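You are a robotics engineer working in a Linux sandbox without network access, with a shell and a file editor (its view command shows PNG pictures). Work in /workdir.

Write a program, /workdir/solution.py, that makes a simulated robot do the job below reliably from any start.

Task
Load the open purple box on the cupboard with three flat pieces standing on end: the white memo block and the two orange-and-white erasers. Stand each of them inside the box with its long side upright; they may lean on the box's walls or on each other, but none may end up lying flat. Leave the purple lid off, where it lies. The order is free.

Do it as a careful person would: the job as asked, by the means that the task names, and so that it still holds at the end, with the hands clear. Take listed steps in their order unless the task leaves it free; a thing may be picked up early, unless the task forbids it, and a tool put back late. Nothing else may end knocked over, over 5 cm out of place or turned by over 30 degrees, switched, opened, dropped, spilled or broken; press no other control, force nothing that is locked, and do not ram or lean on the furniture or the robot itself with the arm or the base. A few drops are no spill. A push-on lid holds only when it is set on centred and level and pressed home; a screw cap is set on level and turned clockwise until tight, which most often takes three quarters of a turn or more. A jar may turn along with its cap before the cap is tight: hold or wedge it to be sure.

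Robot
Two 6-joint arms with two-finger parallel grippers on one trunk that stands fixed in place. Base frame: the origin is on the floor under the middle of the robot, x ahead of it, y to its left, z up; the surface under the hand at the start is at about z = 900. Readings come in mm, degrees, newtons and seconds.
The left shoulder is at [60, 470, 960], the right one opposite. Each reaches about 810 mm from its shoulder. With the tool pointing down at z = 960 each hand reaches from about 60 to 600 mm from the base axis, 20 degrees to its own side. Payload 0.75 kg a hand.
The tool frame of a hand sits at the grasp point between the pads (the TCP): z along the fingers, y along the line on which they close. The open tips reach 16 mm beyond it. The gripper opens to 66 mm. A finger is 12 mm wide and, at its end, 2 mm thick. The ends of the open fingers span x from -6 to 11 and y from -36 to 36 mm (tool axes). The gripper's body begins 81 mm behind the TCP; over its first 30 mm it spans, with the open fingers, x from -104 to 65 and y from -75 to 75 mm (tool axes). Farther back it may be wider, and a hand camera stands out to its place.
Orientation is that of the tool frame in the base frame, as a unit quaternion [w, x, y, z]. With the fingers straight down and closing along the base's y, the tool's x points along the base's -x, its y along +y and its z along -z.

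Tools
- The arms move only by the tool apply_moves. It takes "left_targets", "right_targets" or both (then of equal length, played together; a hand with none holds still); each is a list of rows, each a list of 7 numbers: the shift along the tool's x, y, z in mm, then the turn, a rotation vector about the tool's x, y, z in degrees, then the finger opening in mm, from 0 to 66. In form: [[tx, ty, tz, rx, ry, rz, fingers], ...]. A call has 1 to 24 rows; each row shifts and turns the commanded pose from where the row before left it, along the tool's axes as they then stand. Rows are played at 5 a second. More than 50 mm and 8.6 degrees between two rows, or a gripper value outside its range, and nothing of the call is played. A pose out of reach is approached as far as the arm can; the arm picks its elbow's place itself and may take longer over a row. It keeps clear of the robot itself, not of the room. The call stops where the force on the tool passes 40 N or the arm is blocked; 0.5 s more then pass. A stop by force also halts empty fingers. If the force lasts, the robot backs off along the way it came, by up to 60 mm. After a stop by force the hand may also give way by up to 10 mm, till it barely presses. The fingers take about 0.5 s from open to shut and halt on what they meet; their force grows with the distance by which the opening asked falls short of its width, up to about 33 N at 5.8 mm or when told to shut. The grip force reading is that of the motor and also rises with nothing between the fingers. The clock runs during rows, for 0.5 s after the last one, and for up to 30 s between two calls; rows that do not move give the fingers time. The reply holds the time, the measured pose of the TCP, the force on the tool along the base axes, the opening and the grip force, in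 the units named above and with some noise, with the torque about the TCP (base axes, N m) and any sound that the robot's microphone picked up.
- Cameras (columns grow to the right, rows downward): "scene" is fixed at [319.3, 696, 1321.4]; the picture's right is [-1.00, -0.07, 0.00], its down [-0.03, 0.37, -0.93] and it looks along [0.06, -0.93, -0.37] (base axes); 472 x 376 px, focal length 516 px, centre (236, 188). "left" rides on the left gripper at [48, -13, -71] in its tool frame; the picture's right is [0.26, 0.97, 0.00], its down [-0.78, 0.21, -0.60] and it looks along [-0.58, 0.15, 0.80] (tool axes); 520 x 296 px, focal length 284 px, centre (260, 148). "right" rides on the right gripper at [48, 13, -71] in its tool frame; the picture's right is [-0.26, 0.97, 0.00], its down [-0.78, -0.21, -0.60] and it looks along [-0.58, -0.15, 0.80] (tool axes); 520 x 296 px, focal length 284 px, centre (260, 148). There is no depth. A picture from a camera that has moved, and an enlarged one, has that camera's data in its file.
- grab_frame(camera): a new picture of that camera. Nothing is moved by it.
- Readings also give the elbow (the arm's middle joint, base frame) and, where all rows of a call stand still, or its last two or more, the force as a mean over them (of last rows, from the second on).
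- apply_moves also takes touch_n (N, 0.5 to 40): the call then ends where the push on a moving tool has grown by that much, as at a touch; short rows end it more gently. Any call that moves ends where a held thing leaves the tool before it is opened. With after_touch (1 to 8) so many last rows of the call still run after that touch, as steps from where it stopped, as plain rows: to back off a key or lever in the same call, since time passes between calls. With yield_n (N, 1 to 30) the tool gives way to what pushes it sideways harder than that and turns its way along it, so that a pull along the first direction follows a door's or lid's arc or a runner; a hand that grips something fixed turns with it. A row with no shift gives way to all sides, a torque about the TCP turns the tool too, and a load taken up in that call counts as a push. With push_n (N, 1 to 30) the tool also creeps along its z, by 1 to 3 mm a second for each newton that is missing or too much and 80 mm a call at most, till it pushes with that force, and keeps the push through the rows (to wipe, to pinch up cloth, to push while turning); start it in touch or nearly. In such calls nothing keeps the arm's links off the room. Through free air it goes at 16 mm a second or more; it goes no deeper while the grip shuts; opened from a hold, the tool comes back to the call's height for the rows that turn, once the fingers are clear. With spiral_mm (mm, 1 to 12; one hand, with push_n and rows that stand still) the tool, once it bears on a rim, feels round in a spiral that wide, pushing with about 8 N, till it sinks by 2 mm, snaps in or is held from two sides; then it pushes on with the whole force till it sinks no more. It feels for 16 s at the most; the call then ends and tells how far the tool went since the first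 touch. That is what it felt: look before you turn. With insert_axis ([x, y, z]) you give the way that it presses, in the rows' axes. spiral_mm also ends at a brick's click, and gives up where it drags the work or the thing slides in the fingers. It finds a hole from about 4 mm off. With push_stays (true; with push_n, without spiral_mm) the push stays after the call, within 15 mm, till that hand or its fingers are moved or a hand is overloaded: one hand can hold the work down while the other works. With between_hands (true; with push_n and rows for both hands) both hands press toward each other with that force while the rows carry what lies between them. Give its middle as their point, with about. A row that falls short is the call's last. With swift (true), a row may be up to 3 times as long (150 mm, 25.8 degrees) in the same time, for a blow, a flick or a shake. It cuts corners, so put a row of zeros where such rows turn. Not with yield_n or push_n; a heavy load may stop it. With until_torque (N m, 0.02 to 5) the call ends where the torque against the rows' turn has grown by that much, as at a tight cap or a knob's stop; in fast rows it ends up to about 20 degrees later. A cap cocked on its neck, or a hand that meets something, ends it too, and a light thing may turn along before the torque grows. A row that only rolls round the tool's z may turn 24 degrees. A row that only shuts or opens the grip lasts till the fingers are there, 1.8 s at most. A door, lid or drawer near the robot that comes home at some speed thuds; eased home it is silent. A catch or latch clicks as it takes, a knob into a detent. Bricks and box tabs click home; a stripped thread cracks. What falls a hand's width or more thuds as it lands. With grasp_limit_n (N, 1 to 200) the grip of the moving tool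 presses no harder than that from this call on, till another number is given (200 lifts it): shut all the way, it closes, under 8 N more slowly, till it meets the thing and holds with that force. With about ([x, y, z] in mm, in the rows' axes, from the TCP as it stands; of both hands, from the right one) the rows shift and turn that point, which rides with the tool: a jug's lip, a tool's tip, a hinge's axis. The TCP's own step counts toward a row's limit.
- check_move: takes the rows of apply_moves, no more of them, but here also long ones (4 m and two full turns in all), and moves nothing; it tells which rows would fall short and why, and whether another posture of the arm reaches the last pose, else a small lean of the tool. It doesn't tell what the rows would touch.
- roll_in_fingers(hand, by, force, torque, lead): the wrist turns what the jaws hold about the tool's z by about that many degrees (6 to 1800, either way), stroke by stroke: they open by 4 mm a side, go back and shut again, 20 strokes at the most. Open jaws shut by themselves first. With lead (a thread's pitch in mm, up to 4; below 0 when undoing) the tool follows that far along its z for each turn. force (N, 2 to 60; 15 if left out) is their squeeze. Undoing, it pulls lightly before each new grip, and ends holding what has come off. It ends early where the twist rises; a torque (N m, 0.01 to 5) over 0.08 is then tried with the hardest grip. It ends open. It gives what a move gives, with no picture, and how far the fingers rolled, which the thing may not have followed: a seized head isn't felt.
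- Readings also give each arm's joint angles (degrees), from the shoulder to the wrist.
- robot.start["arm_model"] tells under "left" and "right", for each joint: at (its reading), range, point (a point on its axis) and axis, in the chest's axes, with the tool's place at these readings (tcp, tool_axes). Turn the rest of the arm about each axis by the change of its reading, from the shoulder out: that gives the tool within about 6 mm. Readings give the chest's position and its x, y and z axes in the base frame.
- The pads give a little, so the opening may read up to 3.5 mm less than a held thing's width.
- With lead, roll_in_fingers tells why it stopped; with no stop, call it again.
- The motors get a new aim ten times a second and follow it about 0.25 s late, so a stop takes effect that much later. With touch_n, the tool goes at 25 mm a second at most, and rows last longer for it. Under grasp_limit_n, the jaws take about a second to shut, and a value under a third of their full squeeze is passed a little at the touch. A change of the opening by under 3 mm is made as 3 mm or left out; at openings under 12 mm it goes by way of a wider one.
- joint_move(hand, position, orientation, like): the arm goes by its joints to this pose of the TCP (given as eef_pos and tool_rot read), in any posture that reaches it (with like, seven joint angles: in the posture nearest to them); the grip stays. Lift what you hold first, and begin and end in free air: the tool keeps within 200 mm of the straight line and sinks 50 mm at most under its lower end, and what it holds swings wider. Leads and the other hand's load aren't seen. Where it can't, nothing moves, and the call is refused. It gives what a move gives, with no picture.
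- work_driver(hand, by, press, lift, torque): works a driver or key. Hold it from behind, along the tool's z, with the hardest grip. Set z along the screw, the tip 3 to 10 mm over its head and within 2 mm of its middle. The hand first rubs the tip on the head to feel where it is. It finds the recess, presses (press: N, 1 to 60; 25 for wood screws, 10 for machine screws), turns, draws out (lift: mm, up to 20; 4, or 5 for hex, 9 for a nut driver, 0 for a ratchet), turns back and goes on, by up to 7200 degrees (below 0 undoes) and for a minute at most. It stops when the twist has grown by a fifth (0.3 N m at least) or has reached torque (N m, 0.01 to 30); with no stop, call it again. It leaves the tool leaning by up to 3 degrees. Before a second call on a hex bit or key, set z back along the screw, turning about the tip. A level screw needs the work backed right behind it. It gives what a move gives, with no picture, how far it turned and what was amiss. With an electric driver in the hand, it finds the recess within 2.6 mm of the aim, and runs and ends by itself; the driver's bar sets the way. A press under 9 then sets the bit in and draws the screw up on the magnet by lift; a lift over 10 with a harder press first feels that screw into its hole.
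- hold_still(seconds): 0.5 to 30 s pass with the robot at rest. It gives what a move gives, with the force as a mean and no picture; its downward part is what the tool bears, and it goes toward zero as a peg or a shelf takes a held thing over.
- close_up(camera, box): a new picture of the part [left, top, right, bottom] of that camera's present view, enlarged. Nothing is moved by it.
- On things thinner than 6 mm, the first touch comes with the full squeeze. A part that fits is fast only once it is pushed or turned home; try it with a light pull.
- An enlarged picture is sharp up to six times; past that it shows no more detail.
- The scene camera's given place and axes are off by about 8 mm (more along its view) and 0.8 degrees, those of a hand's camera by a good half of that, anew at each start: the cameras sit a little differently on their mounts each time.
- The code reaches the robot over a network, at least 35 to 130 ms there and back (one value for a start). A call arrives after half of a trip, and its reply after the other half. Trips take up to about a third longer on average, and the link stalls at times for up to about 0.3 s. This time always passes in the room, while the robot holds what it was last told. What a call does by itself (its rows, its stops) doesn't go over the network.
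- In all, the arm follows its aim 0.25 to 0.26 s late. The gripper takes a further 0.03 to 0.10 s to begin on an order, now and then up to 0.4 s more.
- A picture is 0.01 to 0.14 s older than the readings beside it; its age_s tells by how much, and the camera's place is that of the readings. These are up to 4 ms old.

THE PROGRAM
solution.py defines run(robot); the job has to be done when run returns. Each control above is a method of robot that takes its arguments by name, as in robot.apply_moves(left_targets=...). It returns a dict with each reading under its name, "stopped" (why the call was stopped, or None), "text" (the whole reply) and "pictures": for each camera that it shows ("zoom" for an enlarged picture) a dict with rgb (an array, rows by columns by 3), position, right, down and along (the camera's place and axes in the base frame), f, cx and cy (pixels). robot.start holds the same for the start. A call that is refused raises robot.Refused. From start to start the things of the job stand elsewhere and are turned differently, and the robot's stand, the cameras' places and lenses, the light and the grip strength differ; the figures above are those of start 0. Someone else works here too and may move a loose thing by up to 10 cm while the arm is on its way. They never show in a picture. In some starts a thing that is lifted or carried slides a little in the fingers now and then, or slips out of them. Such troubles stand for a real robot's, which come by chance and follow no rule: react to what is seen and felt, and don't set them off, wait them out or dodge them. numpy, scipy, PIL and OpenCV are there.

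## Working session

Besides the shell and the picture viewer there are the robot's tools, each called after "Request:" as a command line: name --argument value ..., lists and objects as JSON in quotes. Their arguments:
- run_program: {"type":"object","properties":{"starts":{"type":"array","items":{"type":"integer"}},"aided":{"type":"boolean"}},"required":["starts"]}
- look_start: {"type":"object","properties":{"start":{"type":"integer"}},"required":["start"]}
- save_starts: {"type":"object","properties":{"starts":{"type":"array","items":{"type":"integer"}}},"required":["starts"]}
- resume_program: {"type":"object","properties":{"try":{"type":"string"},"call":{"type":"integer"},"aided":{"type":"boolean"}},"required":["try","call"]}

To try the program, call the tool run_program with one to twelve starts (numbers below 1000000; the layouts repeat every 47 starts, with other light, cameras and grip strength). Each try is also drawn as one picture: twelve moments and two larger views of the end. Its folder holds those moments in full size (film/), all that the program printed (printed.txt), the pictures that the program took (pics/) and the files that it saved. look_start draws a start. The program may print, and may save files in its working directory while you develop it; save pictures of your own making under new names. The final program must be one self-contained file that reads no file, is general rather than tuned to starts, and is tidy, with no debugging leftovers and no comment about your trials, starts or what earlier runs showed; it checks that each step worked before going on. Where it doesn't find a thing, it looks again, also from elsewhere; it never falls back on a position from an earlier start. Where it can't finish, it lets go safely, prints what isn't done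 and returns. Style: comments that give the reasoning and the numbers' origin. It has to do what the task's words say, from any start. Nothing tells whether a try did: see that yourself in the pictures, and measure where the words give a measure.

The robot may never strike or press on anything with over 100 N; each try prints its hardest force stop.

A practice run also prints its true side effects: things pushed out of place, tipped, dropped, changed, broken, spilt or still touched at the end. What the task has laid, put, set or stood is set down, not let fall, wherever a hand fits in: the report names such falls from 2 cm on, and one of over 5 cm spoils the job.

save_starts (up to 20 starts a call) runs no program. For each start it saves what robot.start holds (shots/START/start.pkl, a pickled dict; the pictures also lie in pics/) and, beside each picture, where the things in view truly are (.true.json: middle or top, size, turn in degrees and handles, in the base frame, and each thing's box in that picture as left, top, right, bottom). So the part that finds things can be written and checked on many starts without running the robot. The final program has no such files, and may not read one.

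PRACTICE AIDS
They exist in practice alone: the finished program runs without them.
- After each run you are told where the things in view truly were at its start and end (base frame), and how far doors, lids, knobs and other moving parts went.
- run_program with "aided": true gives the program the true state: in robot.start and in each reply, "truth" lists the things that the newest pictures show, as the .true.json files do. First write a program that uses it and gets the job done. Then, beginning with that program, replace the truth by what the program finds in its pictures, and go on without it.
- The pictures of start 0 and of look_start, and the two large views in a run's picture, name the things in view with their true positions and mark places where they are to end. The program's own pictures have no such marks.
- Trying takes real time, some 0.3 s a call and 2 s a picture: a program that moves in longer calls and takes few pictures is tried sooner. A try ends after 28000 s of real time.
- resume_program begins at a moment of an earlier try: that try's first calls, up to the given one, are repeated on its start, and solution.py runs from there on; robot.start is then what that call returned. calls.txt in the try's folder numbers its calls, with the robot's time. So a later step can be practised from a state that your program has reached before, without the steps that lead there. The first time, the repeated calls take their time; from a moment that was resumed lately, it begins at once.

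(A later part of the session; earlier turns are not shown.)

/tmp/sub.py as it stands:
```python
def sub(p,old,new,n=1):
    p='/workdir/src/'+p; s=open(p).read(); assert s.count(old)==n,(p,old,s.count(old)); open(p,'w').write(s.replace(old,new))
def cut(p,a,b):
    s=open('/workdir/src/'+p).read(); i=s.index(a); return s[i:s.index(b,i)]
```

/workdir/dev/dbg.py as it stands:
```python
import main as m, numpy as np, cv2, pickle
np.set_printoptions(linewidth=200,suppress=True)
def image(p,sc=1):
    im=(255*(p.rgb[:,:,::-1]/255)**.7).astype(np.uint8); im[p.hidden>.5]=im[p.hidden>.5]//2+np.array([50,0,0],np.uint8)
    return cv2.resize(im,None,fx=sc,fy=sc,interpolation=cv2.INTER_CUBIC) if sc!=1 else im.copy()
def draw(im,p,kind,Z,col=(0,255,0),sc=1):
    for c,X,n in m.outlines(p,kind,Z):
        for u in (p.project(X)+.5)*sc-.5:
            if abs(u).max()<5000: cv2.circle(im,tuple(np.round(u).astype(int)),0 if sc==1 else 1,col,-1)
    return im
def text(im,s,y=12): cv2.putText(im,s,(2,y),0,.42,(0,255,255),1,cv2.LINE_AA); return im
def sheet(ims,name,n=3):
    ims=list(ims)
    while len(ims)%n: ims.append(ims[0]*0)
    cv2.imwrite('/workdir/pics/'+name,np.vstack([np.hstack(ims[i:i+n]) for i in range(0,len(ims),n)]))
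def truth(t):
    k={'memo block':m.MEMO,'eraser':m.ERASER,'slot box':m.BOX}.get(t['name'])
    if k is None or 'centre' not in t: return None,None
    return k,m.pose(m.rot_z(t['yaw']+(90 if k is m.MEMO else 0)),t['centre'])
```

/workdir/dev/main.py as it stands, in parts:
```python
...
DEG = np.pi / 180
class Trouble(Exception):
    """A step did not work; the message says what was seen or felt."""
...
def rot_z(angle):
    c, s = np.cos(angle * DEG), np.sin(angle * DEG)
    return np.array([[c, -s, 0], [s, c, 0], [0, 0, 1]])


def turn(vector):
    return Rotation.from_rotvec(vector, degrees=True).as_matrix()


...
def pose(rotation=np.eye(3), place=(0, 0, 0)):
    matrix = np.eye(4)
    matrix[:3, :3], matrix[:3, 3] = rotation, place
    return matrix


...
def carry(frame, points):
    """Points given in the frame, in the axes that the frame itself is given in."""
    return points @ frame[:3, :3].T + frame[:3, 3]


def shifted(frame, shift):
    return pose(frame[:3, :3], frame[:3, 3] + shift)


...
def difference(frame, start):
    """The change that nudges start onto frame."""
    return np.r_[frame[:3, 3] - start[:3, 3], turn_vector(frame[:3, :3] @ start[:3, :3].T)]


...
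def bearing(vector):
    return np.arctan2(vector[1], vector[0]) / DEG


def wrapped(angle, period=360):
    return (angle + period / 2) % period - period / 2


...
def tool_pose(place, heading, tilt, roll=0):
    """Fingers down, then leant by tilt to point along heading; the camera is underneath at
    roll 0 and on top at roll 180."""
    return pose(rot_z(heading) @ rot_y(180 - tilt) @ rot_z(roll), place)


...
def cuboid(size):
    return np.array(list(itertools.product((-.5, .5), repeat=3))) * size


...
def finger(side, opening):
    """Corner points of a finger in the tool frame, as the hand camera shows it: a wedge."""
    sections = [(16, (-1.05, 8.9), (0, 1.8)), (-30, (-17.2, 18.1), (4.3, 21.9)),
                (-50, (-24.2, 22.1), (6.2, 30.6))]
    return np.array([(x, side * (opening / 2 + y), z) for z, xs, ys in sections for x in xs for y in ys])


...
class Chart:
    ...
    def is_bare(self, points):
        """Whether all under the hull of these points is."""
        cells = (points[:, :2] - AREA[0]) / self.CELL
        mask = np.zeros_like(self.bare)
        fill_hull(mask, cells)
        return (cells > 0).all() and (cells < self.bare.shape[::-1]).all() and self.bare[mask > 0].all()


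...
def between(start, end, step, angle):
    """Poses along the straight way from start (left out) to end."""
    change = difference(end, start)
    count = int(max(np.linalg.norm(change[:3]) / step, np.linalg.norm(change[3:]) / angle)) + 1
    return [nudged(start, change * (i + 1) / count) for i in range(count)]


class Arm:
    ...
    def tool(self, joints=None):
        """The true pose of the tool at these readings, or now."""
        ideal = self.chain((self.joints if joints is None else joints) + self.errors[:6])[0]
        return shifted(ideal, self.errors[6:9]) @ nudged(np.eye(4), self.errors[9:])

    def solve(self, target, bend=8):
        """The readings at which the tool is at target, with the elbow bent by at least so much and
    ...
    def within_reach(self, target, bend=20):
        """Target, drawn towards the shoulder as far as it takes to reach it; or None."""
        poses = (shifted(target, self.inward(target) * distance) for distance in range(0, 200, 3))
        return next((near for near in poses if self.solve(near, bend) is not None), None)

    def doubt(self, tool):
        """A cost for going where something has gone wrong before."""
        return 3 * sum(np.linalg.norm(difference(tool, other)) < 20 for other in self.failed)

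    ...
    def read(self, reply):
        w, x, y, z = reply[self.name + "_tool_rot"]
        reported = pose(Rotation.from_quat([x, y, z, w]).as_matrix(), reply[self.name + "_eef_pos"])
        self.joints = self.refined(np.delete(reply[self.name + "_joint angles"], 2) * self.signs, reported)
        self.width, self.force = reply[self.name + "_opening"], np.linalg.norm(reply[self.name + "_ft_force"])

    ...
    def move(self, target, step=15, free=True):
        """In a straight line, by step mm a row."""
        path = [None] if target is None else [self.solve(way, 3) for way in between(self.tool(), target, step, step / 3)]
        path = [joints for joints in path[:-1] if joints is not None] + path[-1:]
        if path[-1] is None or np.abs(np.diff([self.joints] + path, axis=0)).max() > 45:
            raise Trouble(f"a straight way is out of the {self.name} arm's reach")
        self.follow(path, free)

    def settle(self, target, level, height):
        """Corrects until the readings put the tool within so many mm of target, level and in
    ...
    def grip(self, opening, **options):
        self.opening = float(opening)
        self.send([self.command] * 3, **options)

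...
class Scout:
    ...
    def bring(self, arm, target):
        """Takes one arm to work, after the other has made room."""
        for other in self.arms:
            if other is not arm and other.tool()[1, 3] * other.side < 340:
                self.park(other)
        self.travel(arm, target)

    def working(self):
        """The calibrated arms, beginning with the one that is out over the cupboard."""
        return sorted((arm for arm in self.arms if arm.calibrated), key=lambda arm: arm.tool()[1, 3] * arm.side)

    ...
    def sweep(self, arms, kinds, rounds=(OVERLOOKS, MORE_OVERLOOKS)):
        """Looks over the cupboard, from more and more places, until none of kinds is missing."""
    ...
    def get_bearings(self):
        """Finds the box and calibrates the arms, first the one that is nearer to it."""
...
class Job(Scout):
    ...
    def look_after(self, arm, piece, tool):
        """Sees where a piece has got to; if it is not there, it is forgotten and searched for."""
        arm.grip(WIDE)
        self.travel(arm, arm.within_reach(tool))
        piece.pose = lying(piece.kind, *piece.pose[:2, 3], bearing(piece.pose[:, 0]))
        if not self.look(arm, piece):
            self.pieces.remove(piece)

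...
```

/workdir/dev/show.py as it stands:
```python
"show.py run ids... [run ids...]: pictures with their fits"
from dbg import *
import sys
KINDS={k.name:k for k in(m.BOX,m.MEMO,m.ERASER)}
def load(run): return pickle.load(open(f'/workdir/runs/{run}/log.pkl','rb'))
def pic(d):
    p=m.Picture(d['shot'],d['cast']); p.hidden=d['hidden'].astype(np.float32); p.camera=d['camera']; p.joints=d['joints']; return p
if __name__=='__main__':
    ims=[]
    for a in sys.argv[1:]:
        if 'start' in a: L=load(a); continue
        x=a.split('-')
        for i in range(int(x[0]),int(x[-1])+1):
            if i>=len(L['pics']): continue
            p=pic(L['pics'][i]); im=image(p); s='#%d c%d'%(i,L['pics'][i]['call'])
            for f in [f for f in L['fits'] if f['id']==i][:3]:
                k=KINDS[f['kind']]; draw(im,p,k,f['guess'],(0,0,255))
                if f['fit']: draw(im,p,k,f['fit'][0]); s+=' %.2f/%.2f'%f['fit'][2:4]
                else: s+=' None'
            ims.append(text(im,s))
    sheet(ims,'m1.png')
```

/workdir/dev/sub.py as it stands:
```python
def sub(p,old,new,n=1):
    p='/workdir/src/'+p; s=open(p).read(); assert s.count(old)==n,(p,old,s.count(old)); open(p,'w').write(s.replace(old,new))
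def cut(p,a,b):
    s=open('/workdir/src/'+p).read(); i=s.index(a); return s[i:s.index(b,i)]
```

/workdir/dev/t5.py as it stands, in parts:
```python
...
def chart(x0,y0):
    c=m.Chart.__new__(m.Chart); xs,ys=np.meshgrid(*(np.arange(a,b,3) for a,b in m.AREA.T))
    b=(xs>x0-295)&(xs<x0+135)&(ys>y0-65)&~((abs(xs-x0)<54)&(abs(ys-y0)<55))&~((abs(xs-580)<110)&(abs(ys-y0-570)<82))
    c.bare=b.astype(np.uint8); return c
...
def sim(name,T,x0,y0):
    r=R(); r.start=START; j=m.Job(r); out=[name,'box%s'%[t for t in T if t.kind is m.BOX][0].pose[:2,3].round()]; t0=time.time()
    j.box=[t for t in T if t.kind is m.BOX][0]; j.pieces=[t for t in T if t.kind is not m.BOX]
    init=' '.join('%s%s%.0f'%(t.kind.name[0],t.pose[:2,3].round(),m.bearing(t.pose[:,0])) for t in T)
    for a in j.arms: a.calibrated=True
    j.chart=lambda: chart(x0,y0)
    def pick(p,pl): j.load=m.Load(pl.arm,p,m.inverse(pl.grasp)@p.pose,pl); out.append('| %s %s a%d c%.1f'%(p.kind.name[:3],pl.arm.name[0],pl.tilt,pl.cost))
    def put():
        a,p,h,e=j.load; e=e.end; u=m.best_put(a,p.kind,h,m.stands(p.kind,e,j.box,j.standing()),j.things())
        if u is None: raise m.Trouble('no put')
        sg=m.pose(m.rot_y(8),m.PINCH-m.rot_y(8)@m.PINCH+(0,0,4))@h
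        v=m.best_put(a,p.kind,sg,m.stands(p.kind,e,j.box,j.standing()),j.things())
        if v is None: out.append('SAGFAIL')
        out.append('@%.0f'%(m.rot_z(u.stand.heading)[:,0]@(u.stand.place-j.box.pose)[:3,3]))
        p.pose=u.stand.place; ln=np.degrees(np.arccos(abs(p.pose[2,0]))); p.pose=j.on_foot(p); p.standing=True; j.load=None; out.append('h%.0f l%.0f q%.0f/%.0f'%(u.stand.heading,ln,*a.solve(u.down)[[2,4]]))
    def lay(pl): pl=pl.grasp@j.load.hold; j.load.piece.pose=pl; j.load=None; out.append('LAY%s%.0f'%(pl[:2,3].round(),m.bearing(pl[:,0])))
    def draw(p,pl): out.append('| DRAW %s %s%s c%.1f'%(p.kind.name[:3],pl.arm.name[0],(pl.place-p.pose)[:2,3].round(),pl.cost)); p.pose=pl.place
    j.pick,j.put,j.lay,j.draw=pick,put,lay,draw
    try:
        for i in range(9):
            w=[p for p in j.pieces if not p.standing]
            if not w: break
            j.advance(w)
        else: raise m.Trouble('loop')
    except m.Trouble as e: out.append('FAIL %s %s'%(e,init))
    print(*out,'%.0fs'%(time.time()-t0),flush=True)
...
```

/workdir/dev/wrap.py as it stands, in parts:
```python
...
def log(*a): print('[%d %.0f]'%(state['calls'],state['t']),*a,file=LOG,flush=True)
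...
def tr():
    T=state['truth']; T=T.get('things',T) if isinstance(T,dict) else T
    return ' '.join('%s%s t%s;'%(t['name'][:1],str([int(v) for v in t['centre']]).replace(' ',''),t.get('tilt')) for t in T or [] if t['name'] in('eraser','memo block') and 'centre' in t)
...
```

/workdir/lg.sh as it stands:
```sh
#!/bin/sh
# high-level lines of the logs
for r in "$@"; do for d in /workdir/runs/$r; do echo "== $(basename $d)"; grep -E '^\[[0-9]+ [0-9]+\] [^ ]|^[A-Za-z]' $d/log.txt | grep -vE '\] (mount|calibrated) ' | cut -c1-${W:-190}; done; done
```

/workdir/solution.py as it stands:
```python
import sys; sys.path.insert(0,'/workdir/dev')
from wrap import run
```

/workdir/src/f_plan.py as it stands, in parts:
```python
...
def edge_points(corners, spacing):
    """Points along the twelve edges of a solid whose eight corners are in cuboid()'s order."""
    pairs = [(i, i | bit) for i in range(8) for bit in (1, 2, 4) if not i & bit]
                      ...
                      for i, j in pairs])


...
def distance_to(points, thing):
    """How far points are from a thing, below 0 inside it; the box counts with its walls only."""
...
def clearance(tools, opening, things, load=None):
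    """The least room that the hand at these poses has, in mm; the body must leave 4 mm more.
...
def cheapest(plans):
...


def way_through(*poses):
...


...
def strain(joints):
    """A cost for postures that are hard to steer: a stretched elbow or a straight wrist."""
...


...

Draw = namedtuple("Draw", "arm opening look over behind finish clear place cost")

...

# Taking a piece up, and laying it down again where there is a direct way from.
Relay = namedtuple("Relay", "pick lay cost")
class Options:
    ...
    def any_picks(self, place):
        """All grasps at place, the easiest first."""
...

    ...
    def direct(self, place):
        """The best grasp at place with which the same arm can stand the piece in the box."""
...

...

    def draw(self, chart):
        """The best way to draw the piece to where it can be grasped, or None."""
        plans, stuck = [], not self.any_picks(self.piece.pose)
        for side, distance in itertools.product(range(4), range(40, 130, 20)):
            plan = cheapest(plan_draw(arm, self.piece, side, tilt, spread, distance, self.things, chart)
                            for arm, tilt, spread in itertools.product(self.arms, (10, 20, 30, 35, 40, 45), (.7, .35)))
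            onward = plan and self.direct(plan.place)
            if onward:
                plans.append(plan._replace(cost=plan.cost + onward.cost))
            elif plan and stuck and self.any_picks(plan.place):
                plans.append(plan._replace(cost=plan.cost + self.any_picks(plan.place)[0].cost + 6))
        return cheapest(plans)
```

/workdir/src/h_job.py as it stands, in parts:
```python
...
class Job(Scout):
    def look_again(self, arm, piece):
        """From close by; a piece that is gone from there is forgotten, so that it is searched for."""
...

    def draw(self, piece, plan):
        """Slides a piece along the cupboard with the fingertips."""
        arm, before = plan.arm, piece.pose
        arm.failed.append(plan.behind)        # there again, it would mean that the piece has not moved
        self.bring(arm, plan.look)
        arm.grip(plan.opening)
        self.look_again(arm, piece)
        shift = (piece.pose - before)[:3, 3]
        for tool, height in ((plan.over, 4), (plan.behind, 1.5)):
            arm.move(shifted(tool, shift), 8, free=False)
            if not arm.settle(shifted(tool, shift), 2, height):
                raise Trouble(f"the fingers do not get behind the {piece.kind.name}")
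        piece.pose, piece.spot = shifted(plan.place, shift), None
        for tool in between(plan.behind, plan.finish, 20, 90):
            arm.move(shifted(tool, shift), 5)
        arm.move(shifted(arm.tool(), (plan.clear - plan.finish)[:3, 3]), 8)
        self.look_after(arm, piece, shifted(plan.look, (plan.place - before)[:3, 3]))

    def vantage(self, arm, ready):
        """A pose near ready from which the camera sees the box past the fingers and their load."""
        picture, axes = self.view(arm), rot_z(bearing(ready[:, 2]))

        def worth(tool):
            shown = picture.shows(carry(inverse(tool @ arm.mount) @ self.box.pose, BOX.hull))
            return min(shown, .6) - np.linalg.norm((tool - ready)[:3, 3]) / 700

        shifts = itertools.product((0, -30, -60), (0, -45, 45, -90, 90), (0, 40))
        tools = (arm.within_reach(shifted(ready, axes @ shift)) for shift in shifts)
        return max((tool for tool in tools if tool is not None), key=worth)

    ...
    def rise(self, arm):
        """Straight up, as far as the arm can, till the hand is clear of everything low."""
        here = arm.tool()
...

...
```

```bash
pkill -f t5.py; cd /workdir; cat > dev/probe_drag.py <<'E'
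import sys; sys.path.insert(0,'/workdir/dev')
import wrap, main as m, numpy as np
from wrap import log,tr,P,state
def drag(j,arm,piece,shift,depth,opening,tilt,spin=0):
    k=piece.kind; heading=m.bearing(piece.pose[:3,3]-arm.shoulder)
    frame=m.tool_pose((0,0,0),heading,tilt)
    def at(): return m.shifted(frame,piece.pose[:3,3]+(0,0,k.size[2]/2)-frame[:3,:3]@(8.9,0,16))
    look=arm.within_reach(m.shifted(at(),(0,0,10)-70*frame[:3,2]))
    j.bring(arm,look); arm.grip(66); j.look(arm,piece); before=piece.pose; arm.grip(opening)
    s=at(); arm.move(m.shifted(s,(0,0,10)),8); arm.settle(m.shifted(s,(0,0,10)),2,4)
    arm.move(m.shifted(s,(0,0,-depth)),3,free=False); log('pressed',np.round(m.difference(arm.tool(),s),1),state['reply'][arm.name+'_ft_force'])
    tip=m.carry(s,np.array([8.9,0,16]))
    e=m.shifted(m.pose(m.rot_z(spin),tip-m.rot_z(spin)@tip)@s,shift)
    for t in m.between(s,e,20,10):
        arm.move(m.shifted(t,(0,0,-depth)),5,free=False); log('dragged',np.round(m.difference(arm.tool(),t),1),state['reply'][arm.name+'_ft_force'])
    arm.move(m.shifted(arm.tool(),(0,0,20)),5)
    piece.pose=m.shifted(piece.pose,shift); piece.spot=None
    j.look_after(arm,piece,m.shifted(look,shift))
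    log('RESULT',k.name,'wanted',shift,spin,'got',np.round(m.difference(piece.pose,before),1),tr())
def fn(robot):
    j=m.Job(robot); j.get_bearings(); j.sweep(j.working(),m.PIECES); L=j.arms[0]
    memo=[p for p in j.pieces if p.kind is m.MEMO][0]; er=max([p for p in j.pieces if p.kind is not m.MEMO],key=lambda p:p.pose[1,3])
    drag(j,L,er,(-60,20,0),5,4,20)
    drag(j,L,memo,(-20,60,0),5,30,35)
    drag(j,L,memo,(-50,0,0),5,30,30,30)
    drag(j,L,memo,(40,0,0),3,30,30,-30)
def run(robot): wrap.run(robot,fn)
E
cp dev/probe_drag.py solution.py
```

```text
(no output)
```

Request:
run_program --starts '[3]' --aided true

```text
start 3: the program ran to its end; ended at 192 s after 178 calls; force stops 0; side effects: none; picture: runs/021_start3/film.png
truly, at the start (base frame, mm): memo block middle [572.0, 106.0, 907.0], turned -72.0 degrees; eraser middle [481.0, 172.0, 906.0], turned 134.0 degrees; eraser middle [347.0, -57.0, 906.0], turned 134.0 degrees; slot box middle [576.0, -11.0, 929.0], turned 169.0 degrees; slotted lid middle [580.0, -190.0, 904.0], turned 0.0 degrees; notebook middle [580.0, 380.0, 906.0], turned 90.0 degrees; book middle [543.0, 526.0, 1017.0], turned -90.0 degrees
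truly, at the end (base frame, mm): memo block middle [552.0, 139.0, 907.0], turned -66.0 degrees; eraser middle [434.0, 187.0, 906.0], turned 134.0 degrees; eraser middle [347.0, -57.0, 906.0], turned 134.0 degrees; slot box middle [576.0, -11.0, 929.0], turned 169.0 degrees; notebook middle [580.0, 380.0, 906.0], turned 90.0 degrees; slotted lid middle [580.0, -190.0, 904.0], turned 0.0 degrees
done t 191.9 calls 178
```

```bash
cd /workdir; W=200 ./lg.sh '021_*'
```

```text
== 021_start3
[84 84] LOOK FAILED #35 eraser
[116 117] pressed [ 1.  -1.5  0.7 -0.7 -0.8  0. ] [5.2, -2.8, 12.3]
[117 118] dragged [ 2.6 -0.3  0.5 -0.6 -1.2 -0. ] [15.6, -10.3, 3.3]
[118 120] dragged [ 2.7 -0.1  0.8 -0.5 -1.1 -0.2] [15.0, -9.8, 3.3]
[119 122] dragged [ 2.2  0.5  0.7 -0.5 -1.1 -0.4] [13.6, -9.6, 1.7]
[120 123] dragged [ 2.4 -0.4  0.7 -0.7 -1.3 -0.1] [13.2, -9.4, 4.0]
[126 128] RESULT eraser wanted (-60, 20, 0) 0 got [-46.5  14.4   0.3   0.2   0.   -0.1] m[572,106,907] t0; e[434,187,906] t0; e[347,-57,906] t0;
[130 132] LOOK FAILED #50 memo block
[135 140] pressed [ 0.3 -1.4  0.4 -0.3 -0.5 -0.3] [9.5, -7.3, 12.9]
[136 142] dragged [-0.6 -2.   0.8 -0.3 -0.7 -0.6] [19.1, -14.7, 1.5]
[137 143] dragged [-0.7 -2.3  0.9 -0.2 -0.7 -0.5] [18.6, -12.6, 1.8]
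[138 145] dragged [-0.5 -2.1  0.9 -0.2 -0.7 -0.4] [17.9, -13.4, 1.7]
[139 146] dragged [-0.4 -3.   0.7 -0.6 -0.6 -0.1] [16.0, -11.7, 0.7]
[145 151] RESULT memo block wanted (-20, 60, 0) 0 got [-9.5 30.8  0.  -0.   0.2  1.9] m[563,137,907] t0; e[434,187,906] t0; e[347,-57,906] t0;
[153 160] pressed [ 1.1 -2.3  0.5 -0.1 -0.7 -0.7] [6.2, -5.5, 11.4]
[154 163] dragged [ 2.   0.3  0.8 -0.3 -0.5 -0.1] [17.7, -11.0, 0.4]
[155 165] dragged [ 1.7  0.3  0.9 -0.3 -0.4  0. ] [17.7, -13.6, 3.0]
[156 167] dragged [ 1.   0.8  0.7 -0.2 -0.6  0.1] [17.1, -13.8, 1.1]
[162 172] RESULT memo block wanted (-50, 0, 0) 30 got [-20.7   4.7  -0.2  -0.    0.    6.2] m[542,142,907] t0; e[434,187,906] t0; e[347,-57,906] t0;
[170 181] pressed [ 1.   0.6  0.9 -0.  -0.1  0.2] [3.4, -1.5, 9.8]
[171 183] dragged [ 1.3 -1.3  1.1  0.  -0.4 -0.1] [-19.2, 11.0, -1.0]
[172 185] dragged [ 0.4 -2.1  1.3 -0.2 -0.4 -0. ] [-7.9, 3.1, 1.7]
[173 187] dragged [-0.6 -2.8  1.1 -0.4 -0.7  0.1] [-24.3, 10.2, -1.4]
[178 192] LOOK FAILED #59 memo block
[178 192] RESULT memo block wanted (40, 0, 0) -30 got [40.   0.  -0.1 -0.2  0.3 -0. ] m[552,139,907] t0; e[434,187,906] t0; e[347,-57,906] t0;
```

View /workdir/runs/021_start3/film.png

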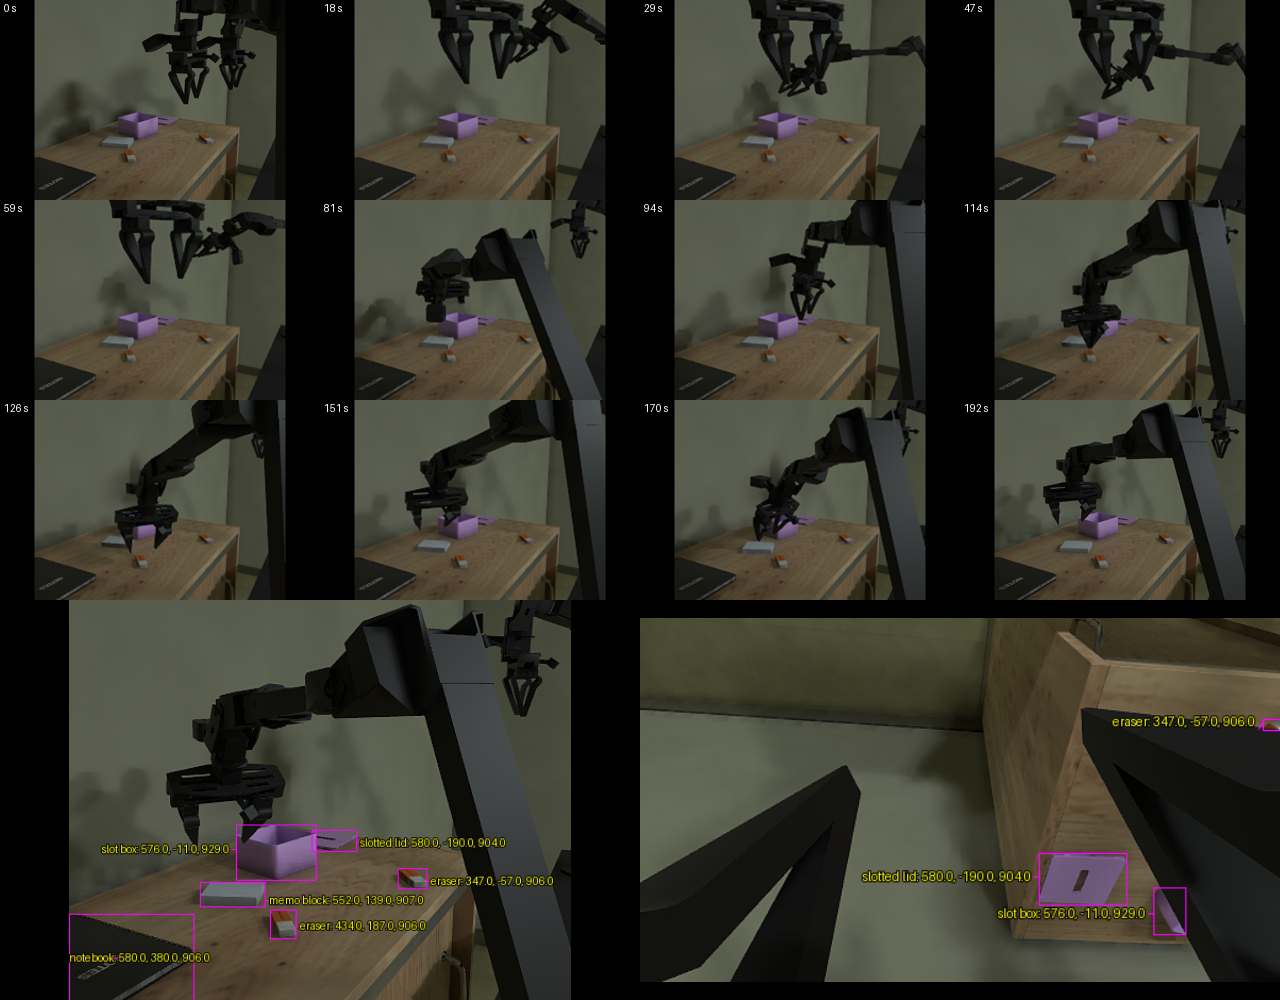

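```bash
cd /workdir/dev; python3 show.py 021_start3 35 50-54 59-61; cd ..; sed -i 's/drag(j,L,er,(-60,20,0),5,4,20)/drag(j,L,er,(-60,20,0),11,4,20)/; s/drag(j,L,memo,(-20,60,0),5,30,35)/drag(j,L,memo,(-20,60,0),11,30,35)/; s/drag(j,L,memo,(-50,0,0),5,30,30,30)/drag(j,L,memo,(-50,0,0),16,30,30,30)/; s/drag(j,L,memo,(40,0,0),3,30,30,-30)/drag(j,L,memo,(0,50,0),11,30,5,0)/; s/(0,0,10)-70\*frame/(0,0,25)-90*frame/' dev/probe_drag.py; cp dev/probe_drag.py solution.py
```

```text
(no output)
```

View /workdir/pics/m1.png

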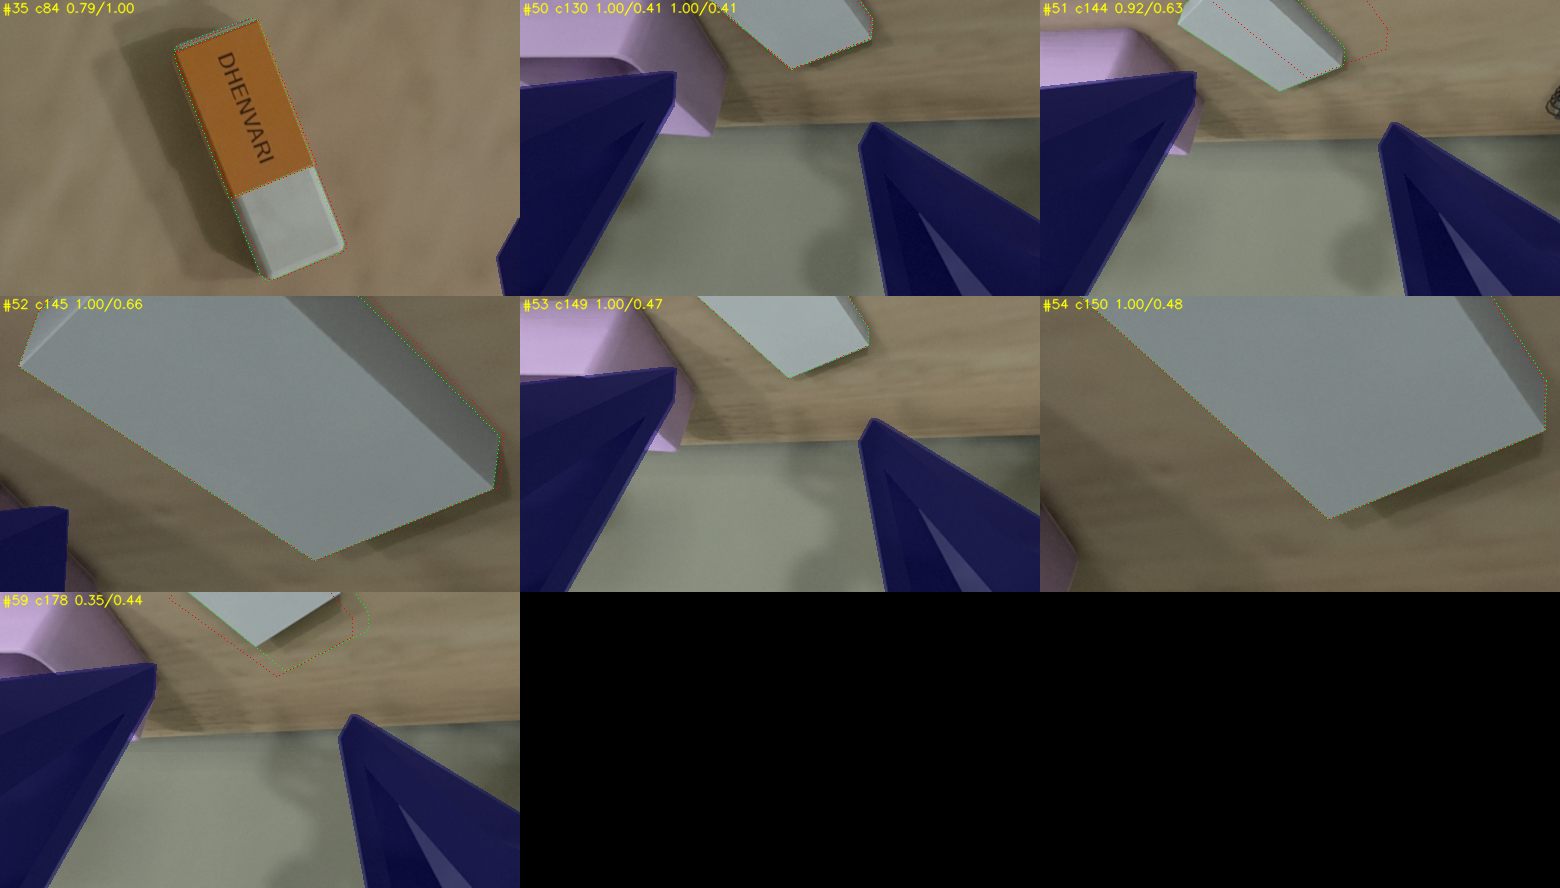

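Request:
run_program --starts '[3]' --aided true

```text
start 3: the program ran to its end; ended at 192 s after 170 calls; force stops 0; side effects: none; picture: runs/022_start3/film.png
truly, at the start (base frame, mm): memo block middle [572.0, 106.0, 907.0], turned -72.0 degrees; eraser middle [481.0, 172.0, 906.0], turned 134.0 degrees; eraser middle [347.0, -57.0, 906.0], turned 134.0 degrees; slot box middle [576.0, -11.0, 929.0], turned 169.0 degrees; slotted lid middle [580.0, -190.0, 904.0], turned 0.0 degrees; notebook middle [580.0, 380.0, 906.0], turned 90.0 degrees; book middle [543.0, 526.0, 1017.0], turned -90.0 degrees
truly, at the end (base frame, mm): memo block middle [529.0, 171.0, 907.0], turned -56.0 degrees; eraser middle [433.0, 186.0, 906.0], turned 135.0 degrees; eraser middle [347.0, -57.0, 906.0], turned 134.0 degrees; notebook middle [580.0, 380.0, 906.0], turned 90.0 degrees; slot box middle [576.0, -11.0, 929.0], turned 169.0 degrees; slotted lid middle [580.0, -190.0, 904.0], turned 0.0 degrees
done t 191.3 calls 170
```

```bash
cd /workdir; W=200 ./lg.sh '022_*'
```

```text
== 022_start3
[103 102] LOOK FAILED #43 eraser
[108 112] pressed [ 4.6 -2.2 -1.1 -0.8 -1.2  0. ] [6.8, -4.6, 14.7]
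[109 114] dragged [ 4.2 -1.3 -1.2 -0.9 -1.4 -0.2] [15.5, -9.8, 3.9]
[110 116] dragged [ 5.2 -2.2 -1.4 -1.  -1.5  0. ] [14.9, -9.3, 4.0]
[111 118] dragged [ 4.6 -1.8 -1.5 -1.  -1.4 -0.2] [15.2, -9.6, 4.4]
[112 119] dragged [ 3.7 -1.7 -1.8 -0.9 -1.4  0. ] [13.2, -8.7, 3.2]
[118 124] RESULT eraser wanted (-60, 20, 0) 0 got [-46.8  12.3  -1.5  -0.2  -0.9  -0.2] m[572,106,907] t0; e[433,186,906] t0; e[347,-57,906] t0;
[122 128] LOOK FAILED #46 memo block
[125 135] pressed [ 2.9 -1.   1.7 -0.9 -1.2 -0. ] [-2.2, 2.9, 9.8]
[126 137] dragged [ 0.6 -3.7  1.9 -0.8 -1.4 -0.3] [18.0, -13.6, 3.9]
[127 139] dragged [ 0.6 -3.2  1.6 -0.7 -1.4 -0.6] [17.3, -13.1, 3.3]
[128 140] dragged [ 1.  -4.2  1.7 -0.7 -1.3 -0.6] [16.9, -11.4, 3.4]
[129 142] dragged [ 0.2 -4.1  1.3 -1.1 -1.5 -0.2] [15.5, -11.5, 4.1]
[135 147] LOOK FAILED #48 memo block
[135 147] RESULT memo block wanted (-20, 60, 0) 0 got [-20.   60.    0.4   0.2   0.5   0. ] m[561,142,907] t0; e[433,186,906] t0; e[347,-57,906] t0;
[143 158] pressed [ 4.4 -2.6  0.8 -1.  -1.9 -0.4] [8.4, -5.4, 18.5]
[144 160] dragged [ 5.  -1.   1.2 -1.  -1.9 -0.6] [17.2, -9.7, 5.0]
[145 162] dragged [10.7 -0.9  0.9 -0.9 -2.5 -1.1] [16.8, -9.1, 15.7]
[146 164] dragged [11.9  0.2  0.7 -0.9 -2.7 -1. ] [17.0, -8.8, 14.8]
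[152 170] RESULT memo block wanted (-50, 0, 0) 30 got [-32.4  -0.3  -0.2   0.1   0.    7.4] m[529,142,907] t0; e[433,186,906] t0; e[347,-57,906] t0;
[160 181] pressed [ 2.1 -1.2  0.9 -0.9 -1.1 -0.1] [20.5, -12.2, 4.9]
[161 183] dragged [ 1.1 -4.   0.5 -0.9 -1.4 -0.4] [26.3, -18.9, 6.0]
[162 185] dragged [ 0.4 -4.5  0.7 -1.2 -1.5 -0.3] [24.5, -17.5, 6.7]
[163 186] dragged [ 0.5 -4.8  0.9 -1.  -1.5 -0.3] [7.7, -6.9, 0.1]
[170 191] RESULT memo block wanted (0, 50, 0) 0 got [-1.1 29.3  0.1  0.1  0.2  3.8] m[529,171,907] t0; e[433,186,906] t0; e[347,-57,906] t0;
```

```bash
cd /workdir/dev; python3 - <<'E'
from sub import *
p='f_plan.py'
sub(p,cut(p,'Draw = namedtuple("Draw"','# Taking a piece up, and laying it down again'),'''# The fingertips at a piece that they can't grasp: hooked behind it, or else pressed on its top.
Touch = namedtuple("Touch", "arm opening tool hooked cost")


def touches(arm, piece):
    """The Touches that the arm can reach."""
    size, middle = piece.kind.size, piece.pose[:3, 3]

    def tips_at(heading, tilt, ahead, height):
        """The lower corner of the fingertips so far ahead of the middle and above the cupboard."""
        frame = tool_pose(middle + rot_z(heading) @ (ahead, 0, height - size[2] / 2), heading, tilt)
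        return frame @ pose(place=(-8.9, 0, -16))

    found = []
    for tilt in (10, 20, 30, 35, 40):
        # Hooked tips pass 4 mm over the wood.  The fingers' undersides, which taper by 11 degrees,
        # meet the piece's upper edge; the wider they are spread, the less it can turn.
        behind = 5 + (size[2] - 4) * np.tan((tilt + 11) * DEG)
        for side, spread in itertools.product(range(4), (.7, .35)):
            tool = tips_at(bearing(piece.pose[:, 0]) + 90 * side, tilt, size[side % 2] / 2 + behind, 4)
            found.append(Touch(arm, spread * size[1 - side % 2], tool, True, tilt / 20 - 2 * spread))
        # Pressed tips grip no better than the wood, so they slide off if they start near the edge.
        for aside, ahead in itertools.product((0, -25, 25, -50, 50), (.25, 0, -.25)):
            tool = tips_at(bearing(middle - arm.shoulder) + aside, tilt, ahead * size[1], size[2])
            found.append(Touch(arm, size[1] / 3, tool, False, 4 - 4 * ahead + abs(aside) / 50))
    postures = [(touch, arm.solve(shifted(touch.tool, (0, 0, 15)), 10)) for touch in found]
    return [touch._replace(cost=touch.cost + strain(joints) + arm.doubt(touch.tool))
            for touch, joints in postures if joints is not None]


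# A stroke that slides a piece along the cupboard: tool poses from which it is seen, over the
# stroke, at its start and at its end; and where the piece is expected then.
Draw = namedtuple("Draw", "arm opening look over start finish place cost")


def plan_draw(touch, piece, shift, things, chart):
    arm, opening, start, hooked, cost = touch
    forward = rot_z(bearing(start[:, 2]))[:, 0]
    # Friction keeps a piece on hooked fingers that pull up to some 25 degrees askew.
    askew = abs(wrapped(bearing(-shift) - bearing(forward))) if hooked else 0
    tips = carry(start, np.vstack([finger(side, opening)[:4] for side in (-1, 1)]))
    if askew > 25 or (hooked and not chart.is_bare(np.vstack([tips, tips + shift]))):
        return None
    over, finish = shifted(start, (0, 0, piece.kind.size[2] + 2)), shifted(start, shift)
    look = arm.within_reach(pose(start[:3, :3], piece.pose[:3, 3] - 75 * forward + (0, 0, 75)))
    clear = shifted(finish, (0, 0, 20))
    if look is None or any(arm.solve(tool, 10) is None for tool in (over, finish, clear)):
        return None
    room = clearance(way_through(look, over, start, finish, clear), opening, things)
    if room < 3:
        return None
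    # Sent 7 mm too deep, the arm presses with as many newtons, and the piece follows half the way.
    press = (0, 0, 0 if hooked else -7)
    return Draw(arm, opening, look, over, shifted(start, press), shifted(finish, press),
                shifted(piece.pose, shift if hooked else shift / 2), cost + askew / 30 + max(0, 10 - room) / 4)


''')
s=open('/workdir/src/f_plan.py').read()
sub(p,s[s.index('    def draw(self, chart):'):],'''    def draw(self, chart):
        """The best way to draw the piece towards where it can be grasped, or None."""
        piece, stuck = self.piece, not self.any_picks(self.piece.pose)
        ways = sorted((touch for arm in self.arms for touch in touches(arm, piece)), key=lambda touch: touch.cost)
        outline, best = carry(piece.pose, cuboid(self.kind.size + 12)), None
        for angle in np.arange(0, 360, 22.5):
            for distance in range(40, 170, 20):
                shift = rot_z(bearing(piece.pose[:, 0]) + angle)[:, 0] * distance
                swept = carry(piece.pose, edge_points(cuboid(self.kind.size), 6)) + np.linspace(shift / 4, shift, 8)[:, None]
                if (not chart.is_bare(np.vstack([outline, outline + shift]))
                        or min(distance_to(swept.reshape(-1, 3), thing).min() for thing in self.things) < 5):
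                    break
                onward, extra = self.direct(shifted(piece.pose, shift)), distance / 60
                if stuck and not onward:        # from there it will have to be laid elsewhere first
                    onward, extra = cheapest(self.any_picks(shifted(piece.pose, shift))), extra + 6
                for touch in ways if onward else []:
                    if best and touch.cost + onward.cost + extra > best.cost:
                        break
                    plan = plan_draw(touch, piece, shift, self.things, chart)
                    best = cheapest([best, plan and plan._replace(cost=plan.cost + onward.cost + extra)])
        return best


''')
p='h_job.py'
sub(p,cut(p,'    def draw(self, piece, plan):','    def vantage('),'''    def draw(self, piece, plan):
        """Slides a piece along the cupboard with the fingertips."""
        arm, planned = plan.arm, piece.pose
        arm.failed.append(plan.start)
        self.bring(arm, plan.look)
        self.look_again(arm, piece)
        before = piece.pose
        look, over, start, finish, place = (shifted(each, (before - planned)[:3, 3]) for each in plan[2:7])
        arm.grip(plan.opening)
        arm.move(over, 8)
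        arm.settle(over, 2, 3)
        piece.pose, piece.spot = place, None
        arm.move(start, 4, free=False)
        arm.move(finish, 5, free=False)
        arm.move(arm.within_reach(shifted(arm.tool(), (0, 0, 25) - 5 * np.sign(finish - start)[:3, 3]), 4), 6)
        self.rise(arm)
        self.look_after(arm, piece, shifted(look, (place - before)[:3, 3]))
        if np.linalg.norm((piece.pose - before)[:2, 3]) < 8:
            raise Trouble(f"the {piece.kind.name} does not slide")

''')
E
python3 - <<'E'
s=open('/workdir/dev/t5.py').read()
s=s.replace("out.append('| DRAW %s %s%s c%.1f'%(p.kind.name[:3],pl.arm.name[0],","out.append('| %s %s %s%s c%.1f'%('HOOK' if np.allclose((pl.place-p.pose)[:2,3],(pl.finish-pl.start)[:2,3]) else 'PRESS',p.kind.name[:3],pl.arm.name[0],").replace("range(9)","range(12)")
open('/workdir/dev/t5.py','w').write(s)
E
cd ..; ./build.sh; cd dev; export OMP_NUM_THREADS=1; (python3 t5.py r 1 11 20 > /tmp/a.txt 2>&1 & (python3 t5.py r 28 37; python3 t5.py s 3 6 19) > /tmp/b.txt 2>&1; wait); cat /tmp/a.txt /tmp/b.txt
```

```text
r1 box[597. -32.] | era r a35 c1.1 @35 h14 l4 q45/44 | era l a30 c4.3 @6 h-51 l4 q45/30 | PRESS mem l[-30.  -4.] c6.2 | mem l a30 c3.6 @-23 h-71 l2 q46/44 30s
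r11 box[542. -19.] | era r a35 c0.5 @36 h84 l4 q48/55 | era l a35 c1.8 @30 h-81 l4 q44/52 | PRESS mem l[-46.  39.] c4.7 | HOOK mem l[-46.  39.] c0.7 | mem l a30 c-0.7 @31 h-16 l2 q48/43 42s
r20 box[646.  18.] | era l a35 c4.8 @11 h-41 l0 q40/32 | era l a35 c5.8 @4 h-66 l0 q35/47 FAIL neither arm can get at the memo block m[728. 129.]-91 e[408.  67.]80 e[476. -71.]155 b[646.  18.]34 27s
r28 box[571. -31.] | era r a35 c0.5 @36 h25 l4 q56/34 | era l a30 c2.2 @34 h-60 l4 q41/34 | PRESS mem l[-19.   6.] c5.0 | mem l a35 c3.3 @-14 h-65 l2 q54/39 32s
r37 box[646.   3.] | era l a35 c8.5 @13 h-33 l0 q28/39 | era l a40 c13.4 @0 h-43 l0 q30/44 | PRESS mem l[-68.  18.] c10.0 | HOOK mem l[-58.  16.] c4.2 | mem l a25 c2.6 @-16 h-13 l2 q44/40 66s
3 box[576. -11.] | era r a35 c1.3 @32 h69 l4 q47/44 | era l a35 c3.0 @28 h-26 l0 q43/37 | HOOK mem l[-12.  38.] c2.8 | mem l a30 c0.3 @13 h-31 l2 q58/26 43s
6 box[499.  42.] | era l a35 c0.3 @36 h-81 l4 q72/45 | era l a35 c0.4 @35 h9 l4 q64/61 | HOOK mem l[-36.  18.] c-0.2 | mem l a35 c-1.0 @18 h-81 l2 q74/47 47s
19 box[491.  78.] | era l a35 c0.3 @36 h-91 l4 q70/57 | era l a35 c0.4 @35 h-1 l4 q82/46 | HOOK mem l[-57.  57.] c1.0 | mem l a30 c-0.9 @18 h-91 l2 q78/58 49s
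```

```bash
cd /workdir/dev; python3 - <<'E'
from sub import *
p='f_plan.py'
sub(p,"for tilt in (10, 20, 30, 35, 40):","for tilt in (10, 20, 30, 35, 40, 45, 50):")
sub(p,'''# stroke, at its start and at its end; and where the piece is expected then.
Draw = namedtuple("Draw", "arm opening look over start finish place cost")''','''# stroke, at its start and end, and clear of everything; and where the piece is expected then.
Draw = namedtuple("Draw", "arm opening look over start finish clear place cost")''')
sub(p,'''    clear = shifted(finish, (0, 0, 20))
    if look is None or any(arm.solve(tool, 10) is None for tool in (over, finish, clear)):''','''    clear = arm.within_reach(shifted(finish, (0, 0, 90)), 12)
    if look is None or clear is None or any(arm.solve(tool, 10) is None for tool in (over, finish)):''')
sub(p,"shifted(start, press), shifted(finish, press),\n","shifted(start, press), shifted(finish, press), clear,\n")
p='h_job.py'
sub(p,"look, over, start, finish, place = (shifted(each, (before - planned)[:3, 3]) for each in plan[2:7])","look, over, start, finish, clear, place = (shifted(each, (before - planned)[:3, 3]) for each in plan[2:8])")
sub(p,'''        arm.move(arm.within_reach(shifted(arm.tool(), (0, 0, 25) - 5 * np.sign(finish - start)[:3, 3]), 4), 6)
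        self.rise(arm)
''','''        arm.move(arm.within_reach(clear, 8), 10)
''')
E
cd ..; ./build.sh; cd dev; export OMP_NUM_THREADS=1; (python3 t5.py r 20 $(seq 30 2 120) > /tmp/ra.txt 2>&1 &); cd ..; cp dev/wrapper.py solution.py
```

```text
(no output)
```

Request:
run_program --starts '[3,19,18,0]' --aided true

```text
start 3: the program ran to its end; ended at 366 s after 336 calls; force stops 0; side effects: none; picture: runs/023_start3/film.png
truly, at the start (base frame, mm): memo block middle [572.0, 106.0, 907.0], turned -72.0 degrees; eraser middle [481.0, 172.0, 906.0], turned 134.0 degrees; eraser middle [347.0, -57.0, 906.0], turned 134.0 degrees; slot box middle [576.0, -11.0, 929.0], turned 169.0 degrees; slotted lid middle [580.0, -190.0, 904.0], turned 0.0 degrees; notebook middle [580.0, 380.0, 906.0], turned 90.0 degrees; book middle [543.0, 526.0, 1017.0], turned -90.0 degrees
truly, at the end (base frame, mm): memo block middle [575.0, -10.0, 945.0], turned 69.0 degrees; eraser middle [587.0, -40.0, 935.0], turned -23.0 degrees; eraser middle [603.0, 0.0, 935.0], turned 157.0 degrees; notebook middle [580.0, 380.0, 906.0], turned 90.0 degrees
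truly, parts that move: right cupboard door slides from 0 (shut) to 335 (open) mm: 0 at the start, 0 to 0 on the way, 0 at the end
All three pieces were stood in the box.
done t 366.0 calls 336

start 19: the program ran to its end; ended at 401 s after 331 calls; force stops 0; side effects: none; picture: runs/023_start19/film.png
truly, at the start (base frame, mm): memo block middle [646.0, 206.0, 907.0], turned -45.0 degrees; eraser middle [339.0, 197.0, 906.0], turned -63.0 degrees; eraser middle [341.0, 58.0, 906.0], turned 118.0 degrees; slot box middle [491.0, 78.0, 929.0], turned -1.0 degrees; slotted lid middle [580.0, -90.0, 904.0], turned 0.0 degrees; notebook middle [580.0, 480.0, 906.0], turned 90.0 degrees; book middle [543.0, 626.0, 1017.0], turned -90.0 degrees
truly, at the end (base frame, mm): memo block middle [491.0, 59.0, 945.0], turned -1.0 degrees; slot box top [491.0, 78.0, 904.0], turned -1.0 degrees; eraser middle [527.0, 95.0, 935.0], turned 127.0 degrees; eraser middle [498.0, 41.0, 935.0], turned -54.0 degrees; book middle [543.0, 626.0, 1017.0], turned -90.0 degrees; slot box middle [491.0, 78.0, 929.0], turned -1.0 degrees
truly, parts that move: right cupboard door slides from 0 (shut) to 335 (open) mm: 0 at the start, 0 to 0 on the way, 0 at the end
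Trouble: the eraser is no longer where it was.
All three pieces were stood in the box.
done t 401.1 calls 331

start 18: the program ran to its end; ended at 550 s after 497 calls; force stops 1, the hardest at 40 N; side effects: none; picture: runs/023_start18/film.png
truly, at the start (base frame, mm): memo block middle [402.0, 85.0, 907.0], turned -93.0 degrees; eraser middle [513.0, 149.0, 906.0], turned -23.0 degrees; eraser middle [385.0, -143.0, 906.0], turned -149.0 degrees; slotted lid middle [580.0, -240.0, 904.0], turned 0.0 degrees; notebook middle [580.0, 330.0, 906.0], turned 90.0 degrees; slot box middle [681.0, -62.0, 929.0], turned 61.0 degrees
truly, at the end (base frame, mm): memo block middle [667.0, -85.0, 945.0], turned 151.0 degrees; eraser middle [693.0, -78.0, 935.0], turned -67.0 degrees; eraser middle [707.0, -64.0, 935.0], turned -67.0 degrees; book middle [543.0, 476.0, 1017.0], turned -90.0 degrees; notebook middle [580.0, 330.0, 906.0], turned 90.0 degrees; slotted lid middle [580.0, -240.0, 904.0], turned 0.0 degrees
All three pieces were stood in the box. The last look did not show one eraser.
done t 549.7 calls 497

start 0: the program ran to its end; ended at 584 s after 483 calls; force stops 0; side effects: none; picture: runs/023_start0/film.png
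truly, at the start (base frame, mm): memo block middle [479.0, 24.0, 907.0], turned 42.0 degrees; eraser middle [353.0, 144.0, 906.0], turned 24.0 degrees; eraser middle [429.0, -72.0, 906.0], turned 106.0 degrees; slot box middle [540.0, -116.0, 929.0], turned 82.0 degrees; slotted lid middle [580.0, -240.0, 904.0], turned 0.0 degrees; notebook middle [580.0, 330.0, 906.0], turned 90.0 degrees
truly, at the end (base frame, mm): memo block middle [542.0, -119.0, 945.0], turned -133.0 degrees; slot box top [540.0, -116.0, 904.0], turned 82.0 degrees; eraser middle [526.0, -77.0, 935.0], turned -119.0 degrees; eraser middle [578.0, -101.0, 935.0], turned 61.0 degrees; book middle [543.0, 476.0, 1017.0], turned -90.0 degrees; slotted lid middle [580.0, -240.0, 904.0], turned 0.0 degrees
Trouble: the eraser is no longer where it was.
Trouble: the left arm stopped in row 7 (left hand): the held thing left the tool; the commanded pose is now the measured one.
Trouble: the left arm stopped in row 7 (left hand): the held thing left the tool; the commanded pose is now the measured one.
All three pieces were stood in the box.
done t 584.3 calls 483
```

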